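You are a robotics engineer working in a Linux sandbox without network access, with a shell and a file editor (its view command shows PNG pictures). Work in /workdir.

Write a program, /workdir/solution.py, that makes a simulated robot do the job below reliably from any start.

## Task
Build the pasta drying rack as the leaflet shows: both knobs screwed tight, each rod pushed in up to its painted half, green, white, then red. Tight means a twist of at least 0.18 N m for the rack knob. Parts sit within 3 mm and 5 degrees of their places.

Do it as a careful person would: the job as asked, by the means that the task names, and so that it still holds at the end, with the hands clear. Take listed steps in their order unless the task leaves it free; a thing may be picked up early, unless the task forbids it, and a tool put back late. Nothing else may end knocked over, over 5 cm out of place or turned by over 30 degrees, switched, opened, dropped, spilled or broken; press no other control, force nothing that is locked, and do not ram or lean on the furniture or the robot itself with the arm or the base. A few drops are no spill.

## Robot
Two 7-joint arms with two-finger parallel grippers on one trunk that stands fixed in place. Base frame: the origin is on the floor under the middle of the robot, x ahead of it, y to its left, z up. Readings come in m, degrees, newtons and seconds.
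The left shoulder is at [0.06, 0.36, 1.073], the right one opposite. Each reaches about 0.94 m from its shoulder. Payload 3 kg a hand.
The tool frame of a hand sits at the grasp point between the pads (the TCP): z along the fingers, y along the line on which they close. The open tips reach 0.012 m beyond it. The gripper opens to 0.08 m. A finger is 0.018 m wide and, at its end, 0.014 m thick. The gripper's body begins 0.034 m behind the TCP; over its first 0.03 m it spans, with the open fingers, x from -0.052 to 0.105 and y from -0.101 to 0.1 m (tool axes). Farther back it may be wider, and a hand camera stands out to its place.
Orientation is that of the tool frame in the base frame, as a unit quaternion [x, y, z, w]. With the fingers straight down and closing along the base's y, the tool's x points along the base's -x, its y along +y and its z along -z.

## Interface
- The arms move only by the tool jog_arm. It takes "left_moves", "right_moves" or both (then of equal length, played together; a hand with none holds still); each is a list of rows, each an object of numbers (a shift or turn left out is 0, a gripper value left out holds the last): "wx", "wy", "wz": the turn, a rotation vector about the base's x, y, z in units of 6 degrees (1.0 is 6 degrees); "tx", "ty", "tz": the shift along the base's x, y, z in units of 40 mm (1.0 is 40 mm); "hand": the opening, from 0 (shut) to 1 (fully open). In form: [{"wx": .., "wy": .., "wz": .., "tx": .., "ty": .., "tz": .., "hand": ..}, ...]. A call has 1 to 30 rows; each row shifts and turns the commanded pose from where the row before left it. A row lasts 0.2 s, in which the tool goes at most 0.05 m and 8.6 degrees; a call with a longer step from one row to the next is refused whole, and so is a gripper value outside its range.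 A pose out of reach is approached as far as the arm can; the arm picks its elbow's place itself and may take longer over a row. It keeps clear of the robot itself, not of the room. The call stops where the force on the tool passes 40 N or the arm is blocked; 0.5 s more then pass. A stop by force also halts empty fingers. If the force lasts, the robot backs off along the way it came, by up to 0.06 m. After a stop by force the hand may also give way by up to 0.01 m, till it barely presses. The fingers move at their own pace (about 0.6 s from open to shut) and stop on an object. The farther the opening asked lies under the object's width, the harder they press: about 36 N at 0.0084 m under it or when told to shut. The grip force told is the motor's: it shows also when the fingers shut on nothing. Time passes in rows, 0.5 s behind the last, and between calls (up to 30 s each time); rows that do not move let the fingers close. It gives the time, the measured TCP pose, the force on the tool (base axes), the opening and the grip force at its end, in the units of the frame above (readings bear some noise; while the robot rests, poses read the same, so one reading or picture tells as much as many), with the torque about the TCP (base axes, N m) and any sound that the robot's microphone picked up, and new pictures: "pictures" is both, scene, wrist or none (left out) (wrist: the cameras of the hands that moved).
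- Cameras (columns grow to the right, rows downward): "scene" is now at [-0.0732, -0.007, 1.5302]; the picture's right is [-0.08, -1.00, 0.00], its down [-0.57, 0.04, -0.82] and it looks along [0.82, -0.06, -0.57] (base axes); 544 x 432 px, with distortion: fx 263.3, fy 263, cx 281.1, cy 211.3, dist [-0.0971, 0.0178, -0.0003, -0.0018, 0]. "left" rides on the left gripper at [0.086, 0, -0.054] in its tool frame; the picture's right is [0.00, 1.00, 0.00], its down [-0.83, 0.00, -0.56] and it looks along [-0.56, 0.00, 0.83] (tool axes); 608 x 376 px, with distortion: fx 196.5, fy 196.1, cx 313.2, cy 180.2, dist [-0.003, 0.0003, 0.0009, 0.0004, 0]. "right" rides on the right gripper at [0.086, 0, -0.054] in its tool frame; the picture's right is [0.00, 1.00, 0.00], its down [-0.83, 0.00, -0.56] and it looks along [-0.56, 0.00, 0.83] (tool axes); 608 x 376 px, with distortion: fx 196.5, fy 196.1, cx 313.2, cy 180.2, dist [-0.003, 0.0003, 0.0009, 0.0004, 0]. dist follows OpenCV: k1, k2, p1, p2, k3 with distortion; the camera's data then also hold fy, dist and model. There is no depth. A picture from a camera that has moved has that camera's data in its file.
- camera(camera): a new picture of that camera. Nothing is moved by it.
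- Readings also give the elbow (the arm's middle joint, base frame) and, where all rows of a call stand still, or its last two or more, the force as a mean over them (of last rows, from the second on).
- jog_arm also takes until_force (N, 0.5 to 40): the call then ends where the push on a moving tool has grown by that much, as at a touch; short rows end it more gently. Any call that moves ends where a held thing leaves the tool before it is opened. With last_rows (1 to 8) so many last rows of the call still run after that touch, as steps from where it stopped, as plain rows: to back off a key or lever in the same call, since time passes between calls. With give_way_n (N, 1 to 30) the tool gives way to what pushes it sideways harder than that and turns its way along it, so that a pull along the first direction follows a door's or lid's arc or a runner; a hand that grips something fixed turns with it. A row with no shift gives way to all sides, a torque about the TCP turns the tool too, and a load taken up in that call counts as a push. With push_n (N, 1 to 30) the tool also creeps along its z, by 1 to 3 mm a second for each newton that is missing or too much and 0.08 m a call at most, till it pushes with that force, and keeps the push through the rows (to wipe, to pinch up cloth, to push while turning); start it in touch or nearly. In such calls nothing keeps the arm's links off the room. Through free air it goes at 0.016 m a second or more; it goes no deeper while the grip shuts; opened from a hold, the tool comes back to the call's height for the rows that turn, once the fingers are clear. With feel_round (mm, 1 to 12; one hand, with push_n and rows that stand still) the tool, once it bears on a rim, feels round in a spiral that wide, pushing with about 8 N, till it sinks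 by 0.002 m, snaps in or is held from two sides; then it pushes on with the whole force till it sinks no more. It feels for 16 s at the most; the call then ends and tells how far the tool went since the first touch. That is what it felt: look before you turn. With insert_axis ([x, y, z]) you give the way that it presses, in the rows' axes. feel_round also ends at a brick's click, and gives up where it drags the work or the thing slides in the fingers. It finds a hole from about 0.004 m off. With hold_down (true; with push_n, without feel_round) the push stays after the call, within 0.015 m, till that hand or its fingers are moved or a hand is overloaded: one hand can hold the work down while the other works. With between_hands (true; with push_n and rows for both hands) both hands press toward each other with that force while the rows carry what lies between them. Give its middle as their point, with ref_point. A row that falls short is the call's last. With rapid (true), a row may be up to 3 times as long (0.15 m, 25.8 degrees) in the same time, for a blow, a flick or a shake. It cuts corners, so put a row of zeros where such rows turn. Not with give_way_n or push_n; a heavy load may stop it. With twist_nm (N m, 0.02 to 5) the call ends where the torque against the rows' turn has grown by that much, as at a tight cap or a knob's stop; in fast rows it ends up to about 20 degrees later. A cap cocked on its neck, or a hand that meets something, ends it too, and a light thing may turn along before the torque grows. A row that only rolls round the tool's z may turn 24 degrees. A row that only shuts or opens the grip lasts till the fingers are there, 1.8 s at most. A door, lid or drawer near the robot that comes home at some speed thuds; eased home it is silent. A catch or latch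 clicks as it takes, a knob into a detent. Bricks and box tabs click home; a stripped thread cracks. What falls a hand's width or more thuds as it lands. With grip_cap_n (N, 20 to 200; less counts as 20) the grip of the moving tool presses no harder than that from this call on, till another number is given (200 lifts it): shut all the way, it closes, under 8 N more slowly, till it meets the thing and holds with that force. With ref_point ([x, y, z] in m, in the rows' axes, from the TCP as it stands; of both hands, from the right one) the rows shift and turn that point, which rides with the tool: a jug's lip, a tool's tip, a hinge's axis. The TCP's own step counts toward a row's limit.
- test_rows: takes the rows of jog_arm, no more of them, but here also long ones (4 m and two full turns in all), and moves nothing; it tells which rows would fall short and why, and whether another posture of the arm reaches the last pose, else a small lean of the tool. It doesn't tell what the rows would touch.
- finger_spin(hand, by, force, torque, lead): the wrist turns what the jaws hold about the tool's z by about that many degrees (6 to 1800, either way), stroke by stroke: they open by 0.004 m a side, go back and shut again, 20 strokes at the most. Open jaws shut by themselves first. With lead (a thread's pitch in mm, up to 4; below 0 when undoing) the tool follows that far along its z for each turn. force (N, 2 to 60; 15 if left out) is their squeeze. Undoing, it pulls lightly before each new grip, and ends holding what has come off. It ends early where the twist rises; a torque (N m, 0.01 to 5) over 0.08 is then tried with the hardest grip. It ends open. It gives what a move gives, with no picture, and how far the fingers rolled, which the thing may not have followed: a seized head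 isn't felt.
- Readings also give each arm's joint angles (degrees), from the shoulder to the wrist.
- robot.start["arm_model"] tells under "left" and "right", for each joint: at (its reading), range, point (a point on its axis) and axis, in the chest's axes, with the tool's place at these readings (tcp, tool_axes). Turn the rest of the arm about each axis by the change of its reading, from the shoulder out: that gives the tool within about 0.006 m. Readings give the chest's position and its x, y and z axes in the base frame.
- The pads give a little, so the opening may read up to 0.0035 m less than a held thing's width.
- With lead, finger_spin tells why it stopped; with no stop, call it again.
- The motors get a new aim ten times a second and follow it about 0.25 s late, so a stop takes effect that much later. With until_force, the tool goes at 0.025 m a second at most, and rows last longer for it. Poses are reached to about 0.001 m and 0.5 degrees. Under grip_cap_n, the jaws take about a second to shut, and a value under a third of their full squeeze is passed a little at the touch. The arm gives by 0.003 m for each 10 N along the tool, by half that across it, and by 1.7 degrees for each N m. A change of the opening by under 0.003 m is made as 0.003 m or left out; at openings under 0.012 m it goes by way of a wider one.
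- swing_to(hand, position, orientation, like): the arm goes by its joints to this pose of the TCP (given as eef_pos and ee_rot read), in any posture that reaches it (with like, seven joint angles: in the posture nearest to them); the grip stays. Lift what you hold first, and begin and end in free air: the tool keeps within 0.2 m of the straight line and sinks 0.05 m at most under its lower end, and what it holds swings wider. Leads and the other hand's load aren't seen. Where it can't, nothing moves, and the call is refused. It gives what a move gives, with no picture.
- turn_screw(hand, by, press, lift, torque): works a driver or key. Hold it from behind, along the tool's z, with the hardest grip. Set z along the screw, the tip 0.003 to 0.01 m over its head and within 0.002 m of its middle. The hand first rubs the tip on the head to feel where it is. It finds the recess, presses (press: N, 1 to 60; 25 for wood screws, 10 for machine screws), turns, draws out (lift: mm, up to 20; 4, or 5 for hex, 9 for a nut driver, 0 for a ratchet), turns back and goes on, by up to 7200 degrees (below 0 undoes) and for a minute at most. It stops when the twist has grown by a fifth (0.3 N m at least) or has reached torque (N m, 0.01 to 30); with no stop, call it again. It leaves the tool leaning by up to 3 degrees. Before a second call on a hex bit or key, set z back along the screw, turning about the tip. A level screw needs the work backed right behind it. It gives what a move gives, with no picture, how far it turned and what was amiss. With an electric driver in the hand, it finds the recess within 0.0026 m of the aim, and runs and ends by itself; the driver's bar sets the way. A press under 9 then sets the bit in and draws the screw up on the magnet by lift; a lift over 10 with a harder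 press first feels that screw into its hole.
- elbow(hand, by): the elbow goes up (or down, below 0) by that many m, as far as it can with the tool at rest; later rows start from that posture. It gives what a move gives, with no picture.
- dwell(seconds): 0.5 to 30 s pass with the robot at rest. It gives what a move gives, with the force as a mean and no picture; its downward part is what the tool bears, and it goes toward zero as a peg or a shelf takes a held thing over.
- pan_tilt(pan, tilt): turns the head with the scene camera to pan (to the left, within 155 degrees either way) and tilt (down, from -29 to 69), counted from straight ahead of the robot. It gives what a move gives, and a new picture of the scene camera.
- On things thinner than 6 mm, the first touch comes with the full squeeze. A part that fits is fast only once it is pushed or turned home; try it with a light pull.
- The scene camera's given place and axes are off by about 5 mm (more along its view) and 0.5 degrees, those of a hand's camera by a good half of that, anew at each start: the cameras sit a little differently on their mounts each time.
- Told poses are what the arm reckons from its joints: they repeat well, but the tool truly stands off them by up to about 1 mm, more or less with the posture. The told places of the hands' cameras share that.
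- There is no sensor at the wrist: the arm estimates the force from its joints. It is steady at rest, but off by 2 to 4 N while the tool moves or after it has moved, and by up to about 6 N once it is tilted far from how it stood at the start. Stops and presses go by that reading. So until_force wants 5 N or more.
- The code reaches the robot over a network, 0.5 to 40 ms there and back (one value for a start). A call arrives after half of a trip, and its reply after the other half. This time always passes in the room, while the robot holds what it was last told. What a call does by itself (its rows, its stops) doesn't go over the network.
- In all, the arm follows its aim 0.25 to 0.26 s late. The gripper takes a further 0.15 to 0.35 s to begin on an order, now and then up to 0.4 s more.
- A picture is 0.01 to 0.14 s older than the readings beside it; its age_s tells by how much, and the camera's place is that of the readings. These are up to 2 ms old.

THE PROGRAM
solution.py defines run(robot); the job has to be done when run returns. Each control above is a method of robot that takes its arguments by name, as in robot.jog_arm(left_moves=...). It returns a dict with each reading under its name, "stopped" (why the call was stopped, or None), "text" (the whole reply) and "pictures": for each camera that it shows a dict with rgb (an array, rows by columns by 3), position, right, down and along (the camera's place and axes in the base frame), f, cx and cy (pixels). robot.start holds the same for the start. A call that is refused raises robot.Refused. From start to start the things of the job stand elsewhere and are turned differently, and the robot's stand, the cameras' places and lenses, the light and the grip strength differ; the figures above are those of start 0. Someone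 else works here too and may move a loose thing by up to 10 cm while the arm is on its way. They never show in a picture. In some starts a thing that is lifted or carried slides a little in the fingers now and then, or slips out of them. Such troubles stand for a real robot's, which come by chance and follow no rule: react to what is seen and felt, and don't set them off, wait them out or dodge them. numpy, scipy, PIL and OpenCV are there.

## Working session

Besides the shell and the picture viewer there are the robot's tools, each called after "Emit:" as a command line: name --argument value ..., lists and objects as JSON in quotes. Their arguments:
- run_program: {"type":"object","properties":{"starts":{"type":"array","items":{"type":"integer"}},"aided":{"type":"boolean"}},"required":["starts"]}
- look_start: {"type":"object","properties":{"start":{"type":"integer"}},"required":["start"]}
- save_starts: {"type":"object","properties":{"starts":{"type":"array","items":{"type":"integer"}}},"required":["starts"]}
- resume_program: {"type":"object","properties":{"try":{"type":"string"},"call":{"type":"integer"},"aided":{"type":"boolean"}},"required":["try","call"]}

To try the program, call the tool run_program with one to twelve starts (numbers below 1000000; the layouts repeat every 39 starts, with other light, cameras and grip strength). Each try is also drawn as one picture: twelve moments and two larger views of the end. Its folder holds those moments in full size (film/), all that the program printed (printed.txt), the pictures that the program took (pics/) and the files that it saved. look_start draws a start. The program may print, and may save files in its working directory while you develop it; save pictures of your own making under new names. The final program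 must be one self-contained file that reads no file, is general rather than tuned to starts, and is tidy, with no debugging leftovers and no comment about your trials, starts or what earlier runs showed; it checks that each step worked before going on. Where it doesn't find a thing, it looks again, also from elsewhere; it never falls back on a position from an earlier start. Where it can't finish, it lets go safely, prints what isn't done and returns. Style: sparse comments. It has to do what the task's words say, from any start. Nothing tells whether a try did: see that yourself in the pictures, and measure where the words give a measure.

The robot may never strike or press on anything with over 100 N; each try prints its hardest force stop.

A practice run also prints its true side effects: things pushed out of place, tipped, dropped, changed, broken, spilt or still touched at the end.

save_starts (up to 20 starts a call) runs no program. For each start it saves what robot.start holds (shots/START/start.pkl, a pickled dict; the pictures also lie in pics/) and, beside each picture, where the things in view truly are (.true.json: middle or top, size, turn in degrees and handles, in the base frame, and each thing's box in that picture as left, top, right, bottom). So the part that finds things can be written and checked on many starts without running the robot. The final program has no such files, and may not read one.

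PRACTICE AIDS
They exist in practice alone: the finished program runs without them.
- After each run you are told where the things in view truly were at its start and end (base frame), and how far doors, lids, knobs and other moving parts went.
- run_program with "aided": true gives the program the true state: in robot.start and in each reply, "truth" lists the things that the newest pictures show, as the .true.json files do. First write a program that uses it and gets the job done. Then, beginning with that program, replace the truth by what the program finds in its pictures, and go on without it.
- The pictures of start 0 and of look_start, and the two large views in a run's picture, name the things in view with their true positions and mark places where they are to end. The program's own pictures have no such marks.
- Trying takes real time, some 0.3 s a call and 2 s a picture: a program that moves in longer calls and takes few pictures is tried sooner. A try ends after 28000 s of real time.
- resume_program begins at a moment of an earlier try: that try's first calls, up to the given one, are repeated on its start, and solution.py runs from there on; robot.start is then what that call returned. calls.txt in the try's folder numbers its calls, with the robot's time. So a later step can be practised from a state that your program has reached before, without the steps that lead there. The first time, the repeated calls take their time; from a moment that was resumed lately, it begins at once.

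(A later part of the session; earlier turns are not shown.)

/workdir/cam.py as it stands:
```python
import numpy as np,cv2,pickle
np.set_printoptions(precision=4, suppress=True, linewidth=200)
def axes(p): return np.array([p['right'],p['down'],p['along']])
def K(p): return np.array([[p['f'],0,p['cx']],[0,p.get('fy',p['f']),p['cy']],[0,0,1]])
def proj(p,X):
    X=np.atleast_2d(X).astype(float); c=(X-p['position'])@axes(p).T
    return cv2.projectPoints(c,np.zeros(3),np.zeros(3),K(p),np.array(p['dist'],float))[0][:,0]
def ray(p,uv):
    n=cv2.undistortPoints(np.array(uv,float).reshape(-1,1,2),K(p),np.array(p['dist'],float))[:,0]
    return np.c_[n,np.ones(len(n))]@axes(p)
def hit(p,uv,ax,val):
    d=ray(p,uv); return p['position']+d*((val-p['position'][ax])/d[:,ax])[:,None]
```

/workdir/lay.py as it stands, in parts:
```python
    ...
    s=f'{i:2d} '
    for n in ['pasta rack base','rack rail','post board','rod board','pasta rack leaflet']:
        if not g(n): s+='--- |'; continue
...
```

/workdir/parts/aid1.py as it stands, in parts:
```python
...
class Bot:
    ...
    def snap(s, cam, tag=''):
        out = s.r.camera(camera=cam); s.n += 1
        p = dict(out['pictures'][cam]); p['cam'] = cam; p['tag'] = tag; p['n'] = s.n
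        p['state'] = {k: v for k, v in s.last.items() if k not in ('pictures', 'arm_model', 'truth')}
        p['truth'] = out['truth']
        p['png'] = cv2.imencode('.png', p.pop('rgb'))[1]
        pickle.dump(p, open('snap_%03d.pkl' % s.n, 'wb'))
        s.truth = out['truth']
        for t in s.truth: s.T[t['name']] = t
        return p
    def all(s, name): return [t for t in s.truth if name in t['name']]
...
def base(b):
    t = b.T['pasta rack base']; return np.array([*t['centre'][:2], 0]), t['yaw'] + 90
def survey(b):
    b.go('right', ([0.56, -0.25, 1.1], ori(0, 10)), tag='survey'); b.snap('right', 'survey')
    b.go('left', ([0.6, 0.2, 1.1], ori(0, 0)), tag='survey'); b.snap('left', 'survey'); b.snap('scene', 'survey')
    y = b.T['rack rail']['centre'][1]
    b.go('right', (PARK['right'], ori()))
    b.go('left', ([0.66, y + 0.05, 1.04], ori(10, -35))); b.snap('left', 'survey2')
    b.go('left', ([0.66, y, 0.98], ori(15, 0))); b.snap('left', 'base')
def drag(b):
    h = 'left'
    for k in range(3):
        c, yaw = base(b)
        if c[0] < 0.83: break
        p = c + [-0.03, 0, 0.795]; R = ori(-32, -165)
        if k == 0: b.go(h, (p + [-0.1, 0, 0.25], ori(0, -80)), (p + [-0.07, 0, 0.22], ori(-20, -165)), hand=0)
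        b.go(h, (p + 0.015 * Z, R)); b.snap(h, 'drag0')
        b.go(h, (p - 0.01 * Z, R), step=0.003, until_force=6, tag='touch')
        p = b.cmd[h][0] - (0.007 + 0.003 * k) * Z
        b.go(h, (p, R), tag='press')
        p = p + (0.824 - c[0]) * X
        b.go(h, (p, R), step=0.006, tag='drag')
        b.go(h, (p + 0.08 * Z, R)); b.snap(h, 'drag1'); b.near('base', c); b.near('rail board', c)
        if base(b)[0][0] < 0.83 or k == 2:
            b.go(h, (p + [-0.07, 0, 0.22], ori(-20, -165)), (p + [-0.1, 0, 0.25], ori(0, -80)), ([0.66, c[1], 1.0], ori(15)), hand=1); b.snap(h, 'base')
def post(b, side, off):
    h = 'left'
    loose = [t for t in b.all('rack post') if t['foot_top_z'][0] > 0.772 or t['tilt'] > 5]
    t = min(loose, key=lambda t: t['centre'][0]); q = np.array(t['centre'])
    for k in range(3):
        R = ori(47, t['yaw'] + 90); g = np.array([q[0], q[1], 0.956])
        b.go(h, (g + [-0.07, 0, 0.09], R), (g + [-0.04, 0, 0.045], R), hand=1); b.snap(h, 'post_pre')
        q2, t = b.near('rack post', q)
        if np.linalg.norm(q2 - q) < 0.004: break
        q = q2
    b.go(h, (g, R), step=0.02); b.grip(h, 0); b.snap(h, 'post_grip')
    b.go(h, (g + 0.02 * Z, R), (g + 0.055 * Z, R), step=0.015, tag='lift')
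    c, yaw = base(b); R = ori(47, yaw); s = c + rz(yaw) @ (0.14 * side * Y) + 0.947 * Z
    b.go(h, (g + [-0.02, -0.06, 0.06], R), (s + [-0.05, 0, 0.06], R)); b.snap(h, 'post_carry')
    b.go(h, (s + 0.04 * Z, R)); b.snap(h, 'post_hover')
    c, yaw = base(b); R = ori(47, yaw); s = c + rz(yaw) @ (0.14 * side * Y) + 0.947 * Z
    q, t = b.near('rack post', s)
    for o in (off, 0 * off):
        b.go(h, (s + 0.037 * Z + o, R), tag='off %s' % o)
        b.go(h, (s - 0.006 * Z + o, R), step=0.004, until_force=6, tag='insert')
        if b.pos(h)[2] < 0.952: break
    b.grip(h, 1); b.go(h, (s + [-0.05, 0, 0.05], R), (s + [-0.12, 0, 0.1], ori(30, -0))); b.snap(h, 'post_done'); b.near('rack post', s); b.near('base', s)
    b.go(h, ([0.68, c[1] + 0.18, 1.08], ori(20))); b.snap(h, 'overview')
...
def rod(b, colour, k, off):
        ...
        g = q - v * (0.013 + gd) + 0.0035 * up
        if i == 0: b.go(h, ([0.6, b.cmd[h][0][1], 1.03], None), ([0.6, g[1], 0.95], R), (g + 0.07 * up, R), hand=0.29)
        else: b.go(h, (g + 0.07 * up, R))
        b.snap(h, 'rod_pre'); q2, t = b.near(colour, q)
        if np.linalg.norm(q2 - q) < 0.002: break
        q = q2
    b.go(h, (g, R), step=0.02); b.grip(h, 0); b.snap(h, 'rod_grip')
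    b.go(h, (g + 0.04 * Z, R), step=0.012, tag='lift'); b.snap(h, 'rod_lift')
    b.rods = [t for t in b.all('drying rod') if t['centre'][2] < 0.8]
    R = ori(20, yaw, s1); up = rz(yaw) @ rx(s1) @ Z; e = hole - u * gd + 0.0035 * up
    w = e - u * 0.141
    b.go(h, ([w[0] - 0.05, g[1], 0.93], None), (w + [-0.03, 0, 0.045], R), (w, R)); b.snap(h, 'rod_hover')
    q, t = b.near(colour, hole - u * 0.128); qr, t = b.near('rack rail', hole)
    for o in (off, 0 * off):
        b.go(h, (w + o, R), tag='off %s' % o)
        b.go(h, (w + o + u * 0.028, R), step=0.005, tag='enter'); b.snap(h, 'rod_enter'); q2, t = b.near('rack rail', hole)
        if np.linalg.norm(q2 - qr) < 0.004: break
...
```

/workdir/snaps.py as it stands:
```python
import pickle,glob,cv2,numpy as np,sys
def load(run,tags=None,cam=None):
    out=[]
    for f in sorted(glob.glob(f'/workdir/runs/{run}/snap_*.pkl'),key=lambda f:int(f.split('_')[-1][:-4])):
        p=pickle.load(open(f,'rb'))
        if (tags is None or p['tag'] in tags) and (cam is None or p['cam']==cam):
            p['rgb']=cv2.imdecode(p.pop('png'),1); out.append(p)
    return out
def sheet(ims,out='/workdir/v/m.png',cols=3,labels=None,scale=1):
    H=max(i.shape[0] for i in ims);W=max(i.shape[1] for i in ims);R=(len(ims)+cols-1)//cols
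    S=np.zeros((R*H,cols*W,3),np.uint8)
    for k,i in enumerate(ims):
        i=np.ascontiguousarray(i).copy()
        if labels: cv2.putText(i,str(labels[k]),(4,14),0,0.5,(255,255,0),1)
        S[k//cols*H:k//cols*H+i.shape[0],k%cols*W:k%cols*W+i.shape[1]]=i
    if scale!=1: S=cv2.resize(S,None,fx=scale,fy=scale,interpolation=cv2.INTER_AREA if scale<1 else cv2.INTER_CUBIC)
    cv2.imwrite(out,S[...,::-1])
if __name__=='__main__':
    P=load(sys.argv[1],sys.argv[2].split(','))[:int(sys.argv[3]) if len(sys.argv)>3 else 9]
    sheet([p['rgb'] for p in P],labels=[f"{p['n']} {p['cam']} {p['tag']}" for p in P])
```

View /workdir/v/m.png

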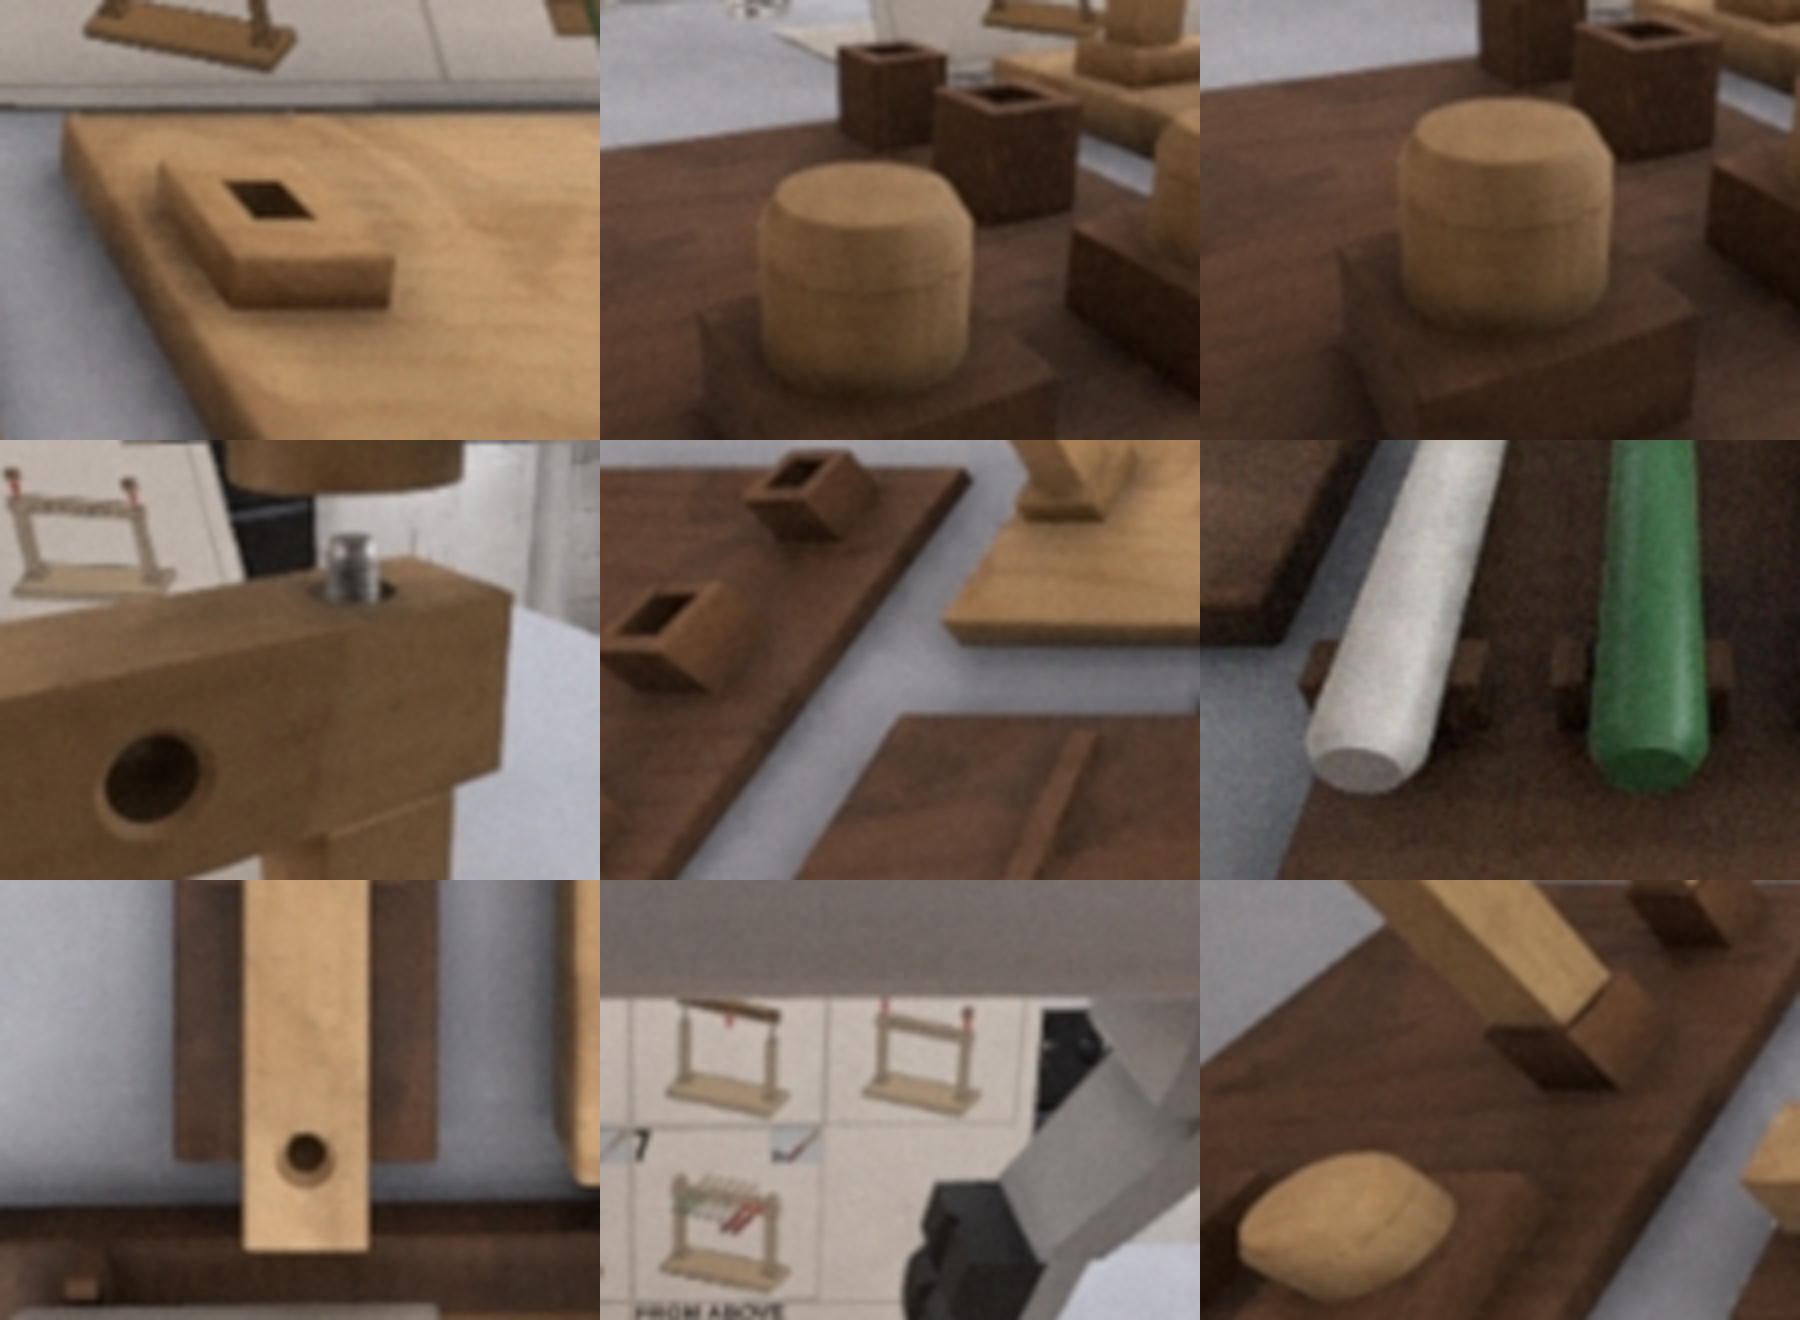

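```bash
mkdir -p /workdir/src; cd /workdir; cat > src/a_head.py <<'EOF'
"""Builds the pasta drying rack: posts, rail, knobs, then the rods by colour."""
import itertools

import cv2
import numpy as np
from scipy.optimize import least_squares
from scipy.spatial import ConvexHull
from scipy.spatial.transform import Rotation

X, Y, Z = np.eye(3)
TABLE = 0.76
WOOD, DARK, GREEN, WHITE, RED, BLACK, OTHER = range(7)


# ---------------------------------------------------------------- poses (4 x 4)

def move(*p):
    pose = np.eye(4)
    pose[:3, 3] = p[0] if len(p) == 1 else p
    return pose


def turn(axis, degrees=1.0):
    pose = np.eye(4)
    pose[:3, :3] = Rotation.from_rotvec(np.asarray(axis, float) * degrees, degrees=True).as_matrix()
    return pose


def inverse(pose):
    return np.linalg.inv(pose)


def apply(pose, points):
    return np.asarray(points, float) @ pose[:3, :3].T + pose[:3, 3]


def place(pose):
    return pose[:3, 3].copy()


def heading(pose):
    return np.degrees(np.arctan2(pose[1, 0], pose[0, 0]))


def rotation_between(a, b):
    return Rotation.from_matrix(b[:3, :3] @ a[:3, :3].T).as_rotvec(degrees=True)


def norm(v):
    return np.linalg.norm(v, axis=-1)


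def unit(v):
    return v / (norm(v)[..., None] + 1e-12)

EOF
cat > src/b_shapes.py <<'EOF'

# ---------------------------------------------------------------- shapes of the kit

class Solid:
    """A convex piece. Each edge is: its ends, its two faces' normals, the way outward."""

    def __init__(self, colour, points, holes=()):
        points = np.array(points, float)
        hull = ConvexHull(points)
        self.colour = colour
        self.planes = np.unique(hull.equations.round(6), axis=0)
        self.centre = (points.min(0) + points.max(0)) / 2
        self.radius = norm(points - self.centre).max()
        edges = []
        for i, k in itertools.product(range(len(hull.simplices)), range(3)):
            j = hull.neighbors[i, k]
            a, b = hull.equations[[i, j], :3]
            if j > i and a @ b < 0.999:
                edges.append([*points[np.delete(hull.simplices[i], k)], a, b, a + b])
        self.first_hole = len(edges)
        for rim, normal in holes:
            for a, b in zip(rim, np.roll(rim, 1, 0)):
                edges.append([a, b, normal, normal, unit((a + b) / 2 - rim.mean(0))])
        self.edges = np.array(edges)


def ring(centre, axis, radius, corners=24):
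    angle = (np.arange(corners) + 0.5) * 2 * np.pi / corners
    u, v = np.roll(axis, 1), np.roll(axis, 2)
    return np.array(centre) + radius / np.cos(np.pi / corners) ** (1 if corners == 4 else 0.5) * (
        np.outer(np.cos(angle), u) + np.outer(np.sin(angle), v))


def block(colour, half_x, half_y, low, high, at=(0, 0), holes=()):
    return Solid(colour, list(itertools.product(
        (at[0] - half_x, at[0] + half_x), (at[1] - half_y, at[1] + half_y), (low, high))), holes)


def turned(colour, axis, profile):
    return Solid(colour, np.vstack([ring(axis * t, axis, r) for t, r in profile]))


SOCKET_Y, SOCKET_FLOOR, BASE_TOP, COLLAR_TOP = 0.14, 0.007, 0.022, 0.038
TENON, POST_TOP, STUD_TOP = 0.031, 0.191, 0.229
RAIL_HALF, HOLE_PITCH = np.array([0.013, 0.1575, 0.015]), 0.035
KNOB_RADIUS, KNOB_HEIGHT = 0.016, 0.027
ROD_HALF, PAINT_END = 0.118, -0.013
BOARD_TOP, HOLDER_TOP, PEDESTAL_TOP, RAIL_REST, ROD_REST = 0.012, 0.047, 0.034, 0.037, 0.0295
HOLDERS = [(0.004, -0.055), (0.076, -0.055)]
PEDESTALS = [(-0.075, -0.055), (-0.075, 0.025)]
CRADLES = [0.036 * k for k in range(3, -4, -1)]

BASE = [block(WOOD, 0.07, 0.17, 0, BASE_TOP)] + [
    block(WOOD, 0.02, 0.02, BASE_TOP, COLLAR_TOP, (0, y), [(ring((0, y, COLLAR_TOP), Z, 0.008, 4), Z)])
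    for y in (-SOCKET_Y, SOCKET_Y)]
POST = [block(WOOD, 0.012, 0.012, TENON, POST_TOP), block(WOOD, 0.0075, 0.0075, 0, TENON),
        turned(OTHER, Z, [(POST_TOP, 0.003), (STUD_TOP, 0.003)])]
RAIL = [block(WOOD, RAIL_HALF[0], RAIL_HALF[1], -RAIL_HALF[2], RAIL_HALF[2], holes=(
    [(ring((s * 0.0118, k * HOLE_PITCH, 0), X, 0.0066, 16), s * X) for k in range(-3, 4) for s in (-1, 1)]
    + [(ring((0, y, s * 0.013), Z, 0.004, 12), s * Z) for y in (-SOCKET_Y, SOCKET_Y) for s in (-1, 1)]))]
KNOB = [turned(WOOD, Z, [(0, KNOB_RADIUS), (0.022, KNOB_RADIUS), (KNOB_HEIGHT, 0.012)])]
ROD = {colour: [turned(colour, X, [(-ROD_HALF, 0.0052), (-0.115, 0.0075), (PAINT_END, 0.0075)]),
                turned(WOOD, X, [(PAINT_END, 0.006), (0.114, 0.006), (ROD_HALF, 0.004)])]
       for colour in (GREEN, WHITE, RED)}
POST_BOARD = ([block(DARK, 0.11, 0.1, 0, BOARD_TOP)]
              + [block(DARK, 0.012, 0.012, BOARD_TOP, HOLDER_TOP, at) for at in HOLDERS]
              + [block(DARK, 0.022, 0.022, BOARD_TOP, PEDESTAL_TOP, at) for at in PEDESTALS])
RAIL_BOARD = [block(DARK, 0.035, 0.17, 0, BOARD_TOP)]
ROD_BOARD = [block(DARK, 0.145, 0.121, 0, BOARD_TOP)]


class Thing:
    def __init__(self, solids, pose):
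        self.solids, self.pose = solids, pose


def first_hit(things, eye, rays):
    """For each ray from the eye: the index of the thing it meets first, and that spot's colour."""
    depth = np.full(len(rays), np.inf)
    owner, colour = np.full(len(rays), -1), np.full(len(rays), OTHER)
    rays = unit(rays)
    for index, thing in enumerate(things):
        start, ways = apply(inverse(thing.pose), eye), rays @ thing.pose[:3, :3]
        for solid in thing.solids:
            near = np.flatnonzero(norm(np.cross(ways, solid.centre - start)) < solid.radius)
            slope = ways[near] @ solid.planes[:, :3].T
            at = -(solid.planes[:, :3] @ start + solid.planes[:, 3]) / (slope + 1e-12)
            enter = np.where(slope < 0, at, 0).max(1, initial=0)
            hit = (enter > 0) & (enter < np.where(slope >= 0, at, 9).min(1, initial=9)) & (enter < depth[near])
            depth[near[hit]], owner[near[hit]], colour[near[hit]] = enter[hit], index, solid.colour
    return owner, colour

EOF
cat > dev.py <<'EOF'
import glob,pickle,json,sys,time
src=''.join(open(f).read() for f in sorted(glob.glob('/workdir/src/[a-z]_*.py')))
exec(compile(src,'solution','exec'))
np.set_printoptions(precision=2, suppress=True, linewidth=200)
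from snaps import load,sheet
def true_things(truth):
    out={}
    for t in truth:
        n=t['name']; c=np.array(t['centre']); R=turn(Z,t['yaw']+90); s=None
        if n=='pasta rack base': s,dz=BASE,None
        elif n=='post board': s,dz=POST_BOARD,None
        elif n=='rail board': s,dz=RAIL_BOARD,None
        elif n=='rod board': s,dz=ROD_BOARD,None
        elif n=='rack post': s,dz=POST,-0.1145
        elif n=='rack rail': s,dz=RAIL,0
        elif n=='rack knob': s,dz=KNOB,-0.0135
        elif 'drying rod' in n: s,dz=ROD[dict(green=GREEN,white=WHITE,red=RED)[n.split()[0]]],0; R=R@turn(Y,90-t['tilt'])
        if s is None: continue
        if dz is None: c[2]=TABLE
        else: c[2]+=dz
        th=Thing(s,move(c)@R); th.name=n; th.true=th.pose.copy(); out.setdefault(n.replace('pasta ','').replace('rack ','').replace(' drying rod',''),[]).append(th)
    return out
def flat(T): return [t for v in T.values() for t in v]
def shot(i,cam):
    d=pickle.load(open(f'/workdir/shots/{i}/start.pkl','rb')); p=dict(d['pictures'][cam]); p['cam']=cam; p['state']=d
    p['truth']=json.load(open(f'/workdir/shots/{i}/pics/000_{cam}.true.json'))['things']; return p
EOF
cat > t1.py <<'EOF'
from dev import *
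import cam as C
rows={}
for i in range(0,39):
  for c in ('left','right'):
    p=shot(i,c); T=flat(true_things(p['truth']))
    T.append(Thing([block(OTHER,0.2,0.55,-0.01,0)],move(0.75,0.1,TABLE)))
    g=np.mgrid[0:220:2,0:608:2].reshape(2,-1).T[:,::-1]
    o,col=first_hit(T,np.array(p['position']),C.ray(p,g)); col=np.where(o==len(T)-1,7,col).reshape(110,304)
    im=cv2.GaussianBlur(p['rgb'].astype(np.float32),(0,0),0.8)[0:220:2,0:608:2]
    tab=np.median(im[col==7],0)
    for m in (WOOD,DARK,GREEN,WHITE,RED,7):
        k=cv2.erode((col==m).astype(np.uint8),np.ones((5,5) if m in(WOOD,DARK,7) else (3,3)))>0
        if k.sum()<10: continue
        l=np.log(im[k]+4)-np.log(tab+4)
        f=np.c_[l[:,0]-l[:,2],l[:,0]-l[:,1],l[:,1]]
        rows.setdefault(m,[]).append(np.r_[np.percentile(f,[10,50,90],axis=0).T.ravel(),tab])
for m,r in rows.items():
    r=np.array(r); print(m,len(r)); print('  min',r.min(0)); print('  med',np.median(r,0)); print('  max',r.max(0))
sheet([shot(i,'left')['rgb'][:300,100:560] for i in range(0,36,3)],cols=4)
EOF
python3 t1.py
```

```text
0 78
  min [  0.4497   0.4932   0.5564   0.1455   0.1617   0.1823  -0.9611  -0.6672  -0.5926 106.0857 109.0156 114.2031]
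  med [  0.546    0.5817   0.6414   0.2019   0.2179   0.2498  -0.5209  -0.1002  -0.0123 138.9668 143.282  150.6059]
  max [  0.6032   0.6381   0.6948   0.228    0.2496   0.272   -0.19     0.0295   0.1104 205.9116 194.3747 204.3099]
1 78
  min [  0.2789   0.4507   0.5204   0.1681   0.2441   0.278   -1.4881  -1.1947  -1.0794 106.0857 109.0156 114.2031]
  med [  0.4753   0.6034   0.678    0.2485   0.3101   0.3393  -1.2822  -0.9986  -0.6864 138.9668 143.282  150.6059]
  max [  0.6078   0.6712   0.7772   0.3118   0.3372   0.377   -0.6045  -0.4974  -0.2785 205.9116 194.3747 204.3099]
2 78
  min [ -0.1023  -0.081   -0.063   -0.4671  -0.4389  -0.4085  -1.3617  -1.1748  -0.9054 106.0857 109.0156 114.2031]
  med [ -0.0212   0.0043   0.0502  -0.3869  -0.3399  -0.2812  -0.4995  -0.3534  -0.2859 138.9668 143.282  150.6059]
  max [  0.1635   0.3753   0.5214  -0.273    0.0724   0.4428  -0.2675  -0.2029  -0.0395 205.9116 194.3747 204.3099]
3 78
  min [ -0.0254   0.0168   0.038   -0.055   -0.033   -0.0197  -1.1911  -0.784   -0.2366 106.0857 109.0156 114.2031]
  med [  0.0898   0.1092   0.1313   0.0233   0.0367   0.0521   0.0342   0.1759   0.2549 138.9668 143.282  150.6059]
  max [  0.1439   0.2755   0.4739   0.0492   0.1492   0.2925   0.2553   0.3361   0.411  205.9116 194.3747 204.3099]
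4 78
  min [  0.193    0.5715   0.784    0.1065   0.4415   0.7189  -1.8068  -1.5729  -1.4055 106.0857 109.0156 114.2031]
  med [  0.7893   0.891    0.9979   0.6902   0.7852   0.8638  -0.9777  -0.8681  -0.7641 138.9668 143.282  150.6059]
  max [  0.9066   1.0255   1.2476   0.8153   0.8782   1.0022  -0.7768  -0.5798  -0.3123 205.9116 194.3747 204.3099]
7 78
  min [ -0.1103  -0.0806  -0.0004  -0.0704  -0.0591   0.0022  -0.9828  -0.0017   0.0564 106.0857 109.0156 114.2031]
  med [ -0.0289  -0.0095   0.0283  -0.0175  -0.0061   0.0147  -0.1725   0.02     0.1877 138.9668 143.282  150.6059]
  max [ -0.0087   0.001    0.6204  -0.004    0.001    0.3094  -0.0579   0.1      0.3196 205.9116 194.3747 204.3099]
```

View /workdir/v/m.png

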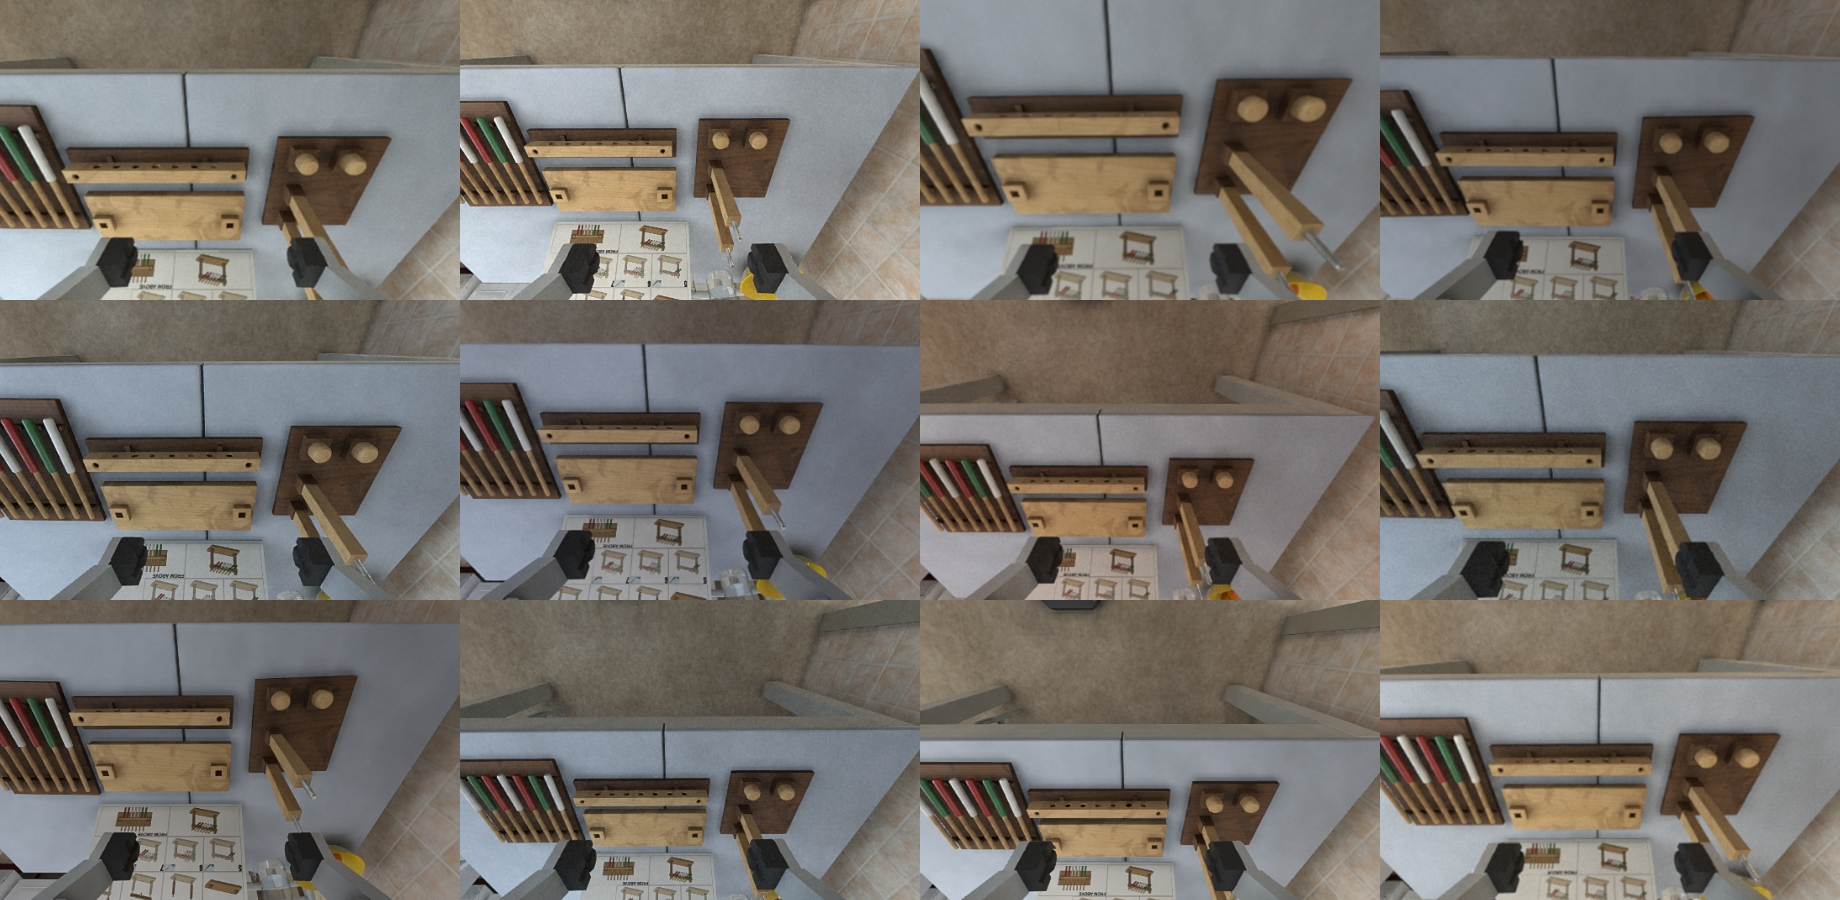

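```bash
cd /workdir; cat > src/c_vision.py <<'EOF'

# ---------------------------------------------------------------- vision

# Typical log(R/B), log(R/G) and log(G) of each colour against the table top, and their spreads.
TINTS = np.array([[0.6, 0.225, -0.4], [0.58, 0.3, -1.1], [0.0, -0.35, -0.5], [0.1, 0.04, 0.0],
                  [0.88, 0.78, -0.9], [0.1, 0.05, -1.5], [0, 0, 0]], np.float32)
SPREADS = np.array([[0.16, 0.08, 0.6], [0.2, 0.1, 0.45], [0.2, 0.15, 0.7], [0.16, 0.1, 0.45],
                    [0.28, 0.2, 0.7], [0.5, 0.25, 0.5], [9, 9, 9]], np.float32)
OUTLINE, CREASE, HOLE = range(3)


class View:
    """An undistorted picture, its camera's pose, and the things that were in the room."""

    def __init__(self, picture, mount, grey):
        self.lens = np.array([[picture['f'], 0, picture['cx']],
                              [0, picture.get('fy', picture['f']), picture['cy']], [0, 0, 1]])
        self.image = cv2.undistort(np.asarray(picture['rgb'], np.float32), self.lens,
                                   np.array(picture.get('dist', np.zeros(5)), float))
        self.told = move(picture['position'])
        self.told[:3, :3] = np.array([picture['right'], picture['down'], picture['along']]).T
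        self.pose = self.told @ mount
        self.hands = []
        spots = np.mgrid[0.58:0.98:0.008, -0.4:0.62:0.008, TABLE:TABLE + 1].reshape(3, -1).T
        pixels, inside = self.project(spots)
        seen = self.read(pixels[None])[0][inside]
        seen = seen[(np.abs(np.log((seen[:, 0] + 4) / (seen[:, 2] + 4))) < 0.25) & (seen[:, 1] > 70)]
        self.grey = np.median(seen, 0) if len(seen) > 150 else grey

    def project(self, points):
        local = apply(inverse(self.pose), points) @ self.lens.T
        pixels = local[..., :2] / np.maximum(local[..., 2:], 1e-3)
        inside = ((pixels > 4) & (pixels < np.array(self.image.shape[1::-1]) - 5)).all(-1)
        return pixels, inside & (local[..., 2] > 0.02)

    def rays(self, pixels):
        return np.c_[pixels, np.ones(len(pixels))] @ inverse(self.lens).T @ self.pose[:3, :3].T

    def read(self, pixels):
        return cv2.remap(self.image, pixels.astype(np.float32), None, cv2.INTER_LINEAR,
                         borderMode=cv2.BORDER_REPLICATE)

    def likeness(self, rgb, colour):
        r, g, b = np.moveaxis(np.log((rgb + 4) / (self.grey + 4)), -1, 0)
        far = (((np.stack([r - b, r - g, g], -1) - TINTS[colour]) / SPREADS[colour]) ** 2).sum(-1)
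        return 1 / (1 + (far / 4.5) ** 2)


class Edges:
    """Points along a thing's visible edges, each with the edge strength found across it."""

    def __init__(self, view, thing, scene, span):
        self.view, self.thing, self.span = view, thing, span
        self._sample()
        self._keep_visible(scene + view.hands)
        self.score = self._measure() if len(self.points) else np.zeros((0, 4 * span + 1), np.float32)

    def _sample(self):
        view, pose = self.view, self.thing.pose
        eye = apply(inverse(pose), place(view.pose))
        solids = self.thing.solids
        a, b, n1, n2, out = np.vstack([s.edges for s in solids]).transpose(1, 0, 2)
        hole = np.concatenate([np.arange(len(s.edges)) >= s.first_hole for s in solids])
        colour = np.concatenate([np.full(len(s.edges), s.colour) for s in solids])
        f1, f2 = ((unit(eye - a) * n).sum(1) for n in (n1, n2))
        kind = np.select([hole & (f1 > 0.4), f1 * f2 < 0, (np.minimum(f1, f2) > 0.12) & ((n1 * n2).sum(1) < 0.75)],
                         [HOLE, OUTLINE, CREASE], -1)
        length = norm(b - a)
        count = np.where((kind >= 0) & (colour != OTHER), np.ceil(length / 0.001), 0).astype(int)
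        edge = np.repeat(np.arange(len(a)), count)
        along = (np.arange(len(edge)) - (np.cumsum(count) - count)[edge] + 0.5) / count[edge]
        points = apply(pose, a[edge] + along[:, None] * (b - a)[edge])
        step = ((b - a) / np.maximum(count, 1)[:, None])[edge] @ pose[:3, :3].T
        pixels, inside = view.project(points)
        gone = np.cumsum(inside * norm(view.project(points + step)[0] - pixels) / np.where(hole[edge], 2, 4))
        keep = np.flatnonzero(np.diff(np.floor(gone), prepend=0) > 0)
        self.edge, self.points, self.pixels = edge[keep], points[keep], pixels[keep]
        self.kind, self.inner = kind[self.edge], colour[self.edge]
        sight = self.points - place(view.pose)
        across = np.cross(step[keep], sight)
        across *= np.sign((across * (out[self.edge] @ pose[:3, :3].T)).sum(1))[:, None]
        normals = across @ view.pose[:3, :2] / np.diag(view.lens)[:2]
        self.normals = unit(normals)
        self.gain = across / (norm(normals) * (sight @ view.pose[:3, 2]) + 1e-18)[:, None]

    def _keep_visible(self, scene):
        scene = [self.thing] + [t for t in scene if t is not self.thing]
        (owner, colour), (beyond, self.outer) = (
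            first_hit(scene, place(self.view.pose), self.view.rays(self.pixels + side * self.normals))
            for side in (-1.5, 2))
        keep = (owner == 0) & (colour == self.inner) & ((self.kind == OUTLINE) | (beyond == 0))
        keep &= ~np.isin(beyond, [i for i, t in enumerate(scene) if i and t in self.view.hands])
        for name in 'edge points pixels kind inner outer normals gain'.split():
            setattr(self, name, getattr(self, name)[keep])
        self.clear = (self.kind == HOLE) | (self.inner != self.outer)
        self.weight = np.where(self.clear, 1, 0.4) / np.sqrt(1 + np.bincount(self.edge)[self.edge] / 12)

    def _measure(self):
        offsets = np.arange(-2 * self.span - 5, 2 * self.span + 6) / 2
        line = self.pixels[:, None] + offsets[:, None] * self.normals[:, None]
        beside = (self.normals[:, ::-1] * [-1, 1])[:, None] * np.where(self.kind == HOLE, 0.5, 1.3)[:, None, None]
        rgb = sum(self.view.read(line + k * beside) for k in (-1, 0, 1)) / 3
        inner, outer = rgb[:, 1:-9], rgb[:, 9:-1]
        slope = norm(rgb[:, 2:-2][:, 4:] + rgb[:, 2:-2][:, 3:-1] - rgb[:, 2:-2][:, 1:-3] - rgb[:, 2:-2][:, :-4])
        left, middle, right = slope[:, :-2], slope[:, 1:-1], slope[:, 2:]
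        self.found = offsets[5:-5] + np.clip((right - left) / (4 * (2 * middle - left - right) + 1e-6), -0.25, 0.25)
        own, other, kind = self.inner[:, None], self.outer[:, None], self.kind[:, None]
        like = self.view.likeness
        brighter = np.tanh(6 * np.log((inner[..., 1] + 4) / (outer[..., 1] + 4)))
        fitting = np.select(
            [kind == HOLE, other == OTHER, (own == WOOD) & (other == DARK), (own == DARK) & (other == WOOD)],
            [like(outer, own) * np.maximum(-brighter, 0), like(inner, own) * (1 - 0.75 * like(outer, own)),
             like(inner, own) * like(outer, other) * (0.6 + 0.4 * brighter),
             like(inner, own) * like(outer, other) * (0.6 - 0.4 * brighter)],
            like(inner, own) * like(outer, other))
        strength = np.tanh((middle / (0.22 * (rgb[:, 5:-5].mean(-1) + 30))) ** 2)
        return (strength * fitting * (middle >= left) * (middle > right)).astype(np.float32)

    def support(self):
        """The share of the plainly visible edge points that the picture bears out."""
        best = self.score[:, 2 * self.span - 3:2 * self.span + 4].max(1, initial=0)
        return (best[self.clear] > 0.2).sum(), self.clear.sum()


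class Freedom:
    """Lets things or views move as one in a frame, or each alike in its own; spreads in mm and degrees."""

    def __init__(self, members, spreads, frame=None):
        self.members, self.frame = members, frame
        self.spreads = np.array(spreads, float) * np.repeat([1e-3, np.pi / 180], 3)
        self.used = np.zeros(6)

    def slopes(self, edges):
        slopes = np.zeros((len(edges.points), 6))
        for member, sign in ((edges.thing, 1), (edges.view, -1)):
            if member in self.members:
                frame = member.pose if self.frame is None else self.frame
                lever = np.cross(edges.points - place(frame), edges.gain)
                slopes += sign * np.c_[edges.gain @ frame[:3, :3], lever @ frame[:3, :3]]
        return slopes * self.spreads

    def shift(self, step):
        self.used += step
        step = step * self.spreads
        change = move(step[:3]) @ turn(np.degrees(step[3:]))
        for member in self.members:
            frame = member.pose if self.frame is None else self.frame
            member.pose = frame @ change @ inverse(frame) @ member.pose


def fit(views, things, scene, freedoms, span=16):
    """Moves the freedoms until the things' edges lie on the pictures'. Gives each thing's support."""
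    random = np.random.default_rng(0)
    for reach in (span, span // 2, 3, 3):
        edges = [Edges(view, thing, scene, reach) for view in views for thing in things]
        score, weight = np.vstack([e.score for e in edges]), np.concatenate([e.weight for e in edges])
        if len(score) < 8:
            return {thing: 0.0 for thing in things}
        found = np.vstack([e.found for e in edges if len(e.points)])
        slopes = np.vstack([np.hstack([f.slopes(e) for f in freedoms]) for e in edges])
        used = np.concatenate([f.used for f in freedoms])
        step = np.zeros(len(used))
        if reach > 3:
            step = _search(score * weight[:, None], slopes, used, random)
        for window in (1.6, 1.1, 0.8, 0.7):
            near = score * np.exp(-0.5 * ((found - (slopes @ step)[:, None]) / window) ** 2)
            rows, best = np.arange(len(near)), near.argmax(1)
            pull = slopes.T * near[rows, best] * weight / 0.5 ** 2
            step = np.linalg.solve(pull @ slopes + np.eye(len(step)), pull @ found[rows, best] - used)
        for freedom, part in zip(freedoms, step.reshape(-1, 6)):
            freedom.shift(part)
    counts = {thing: sum(np.array(e.support()) for e in edges if e.thing is thing) for thing in things}
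    return {thing: good / max(seen, 12) for thing, (good, seen) in counts.items()}


def _search(score, slopes, used, random):
    """Tries many steps of each freedom in turn, ever finer, for the most edge strength."""
    step = np.zeros(len(used))
    centre = score.shape[1] // 2
    for scale, blur in ((1.2, 4), (0.5, 3), (0.2, 2), (0.08, 1.5)):
        kernel = np.exp(-0.5 * (np.arange(-8, 9) / blur) ** 2).astype(np.float32)
        soft = np.minimum(cv2.filter2D(score.astype(np.float32), -1, kernel[None], borderType=cv2.BORDER_CONSTANT),
                          1.2 * score.max(1, keepdims=True))
        for first in range(0, len(used), 6):
            block = slice(first, first + 6)
            rows = np.flatnonzero(slopes[:, block].any(1))
            if not len(rows) or norm(slopes[rows, block]).max() < 1:
                continue
            thin = len(rows) // 300 + 1
            rows = rows[::thin]
            tries = np.vstack([np.zeros(6), scale * random.normal(size=(600, 6)) * slopes[:, block].any(0)])
            index = np.rint(2 * (slopes[rows] @ step + tries @ slopes[rows, block].T)).astype(int) + centre
            gain = thin * (soft[rows, np.clip(index, 0, 2 * centre)] * (np.abs(index - centre) <= centre)).sum(1)
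            step[block] += tries[np.argmax(gain - 0.5 * norm(used[block] + step[block] + tries) ** 2)]
    return step

EOF
cat >> dev.py <<'EOF'
GREY=np.array([140,143,150],np.float32)
def draw(view,things,scene,z=2,box=None):
    im=cv2.resize(np.clip(view.image,0,255).astype(np.uint8),None,fx=z,fy=z,interpolation=cv2.INTER_CUBIC)
    for t in things:
        e=Edges(view,t,scene,3)
        if not len(e.points): continue
        best=e.score[:,3:10].max(1)
        for p,b,c in zip(e.pixels,best,e.clear):
            cv2.circle(im,tuple(np.rint(((p+.5)*z-.5)*16).astype(int)),14,((0,255,0) if b>0.2 else (255,0,0)) if c else ((0,200,255) if b>0.2 else (255,0,255)),-1,cv2.LINE_AA,4)
    return im if box is None else im[box[1]*z:box[3]*z,box[0]*z:box[2]*z]
def tool(st,h):
    P=move(st[h+'_eef_pos']); P[:3,:3]=Rotation.from_quat(st[h+'_ee_rot']).as_matrix(); return P
def delta(a,b):
    d=inverse(a)@b; return np.r_[d[:3,3]*1000,Rotation.from_matrix(d[:3,:3]).as_rotvec(degrees=True)]
EOF
cat > t2.py <<'EOF'
from dev import *
P=load('010_start1',['survey','survey2','base'],'left'); T=true_things(P[0]['truth']); S=flat(T)
V=[View(p,np.eye(4),GREY) for p in P]
t=time.time(); r=fit(V,S,S,[Freedom(V,[3,3,3,.3,.3,.3])]); print(time.time()-t,{k.name[:9]:round(v,2) for k,v in r.items()}); print(delta(V[0].told,V[0].pose))
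sheet([draw(V[2],S,S,3,(0,0,608,300)),draw(V[0],S,S,3,(0,50,608,280))],cols=1)
EOF
python3 t2.py
```

```text
1.2550325393676758 {'rack post': np.float64(0.97), 'rack rail': np.float64(0.94), 'green dry': np.float64(0.53), 'white dry': np.float64(0.56), 'red dryin': np.float64(0.75), 'rack knob': np.float64(0.96), 'rod board': np.float64(0.77), 'rail boar': np.float64(0.99), 'post boar': np.float64(0.97), 'pasta rac': np.float64(0.98)}
[-0.14  2.37 -7.   -0.14  0.13  0.12]
```

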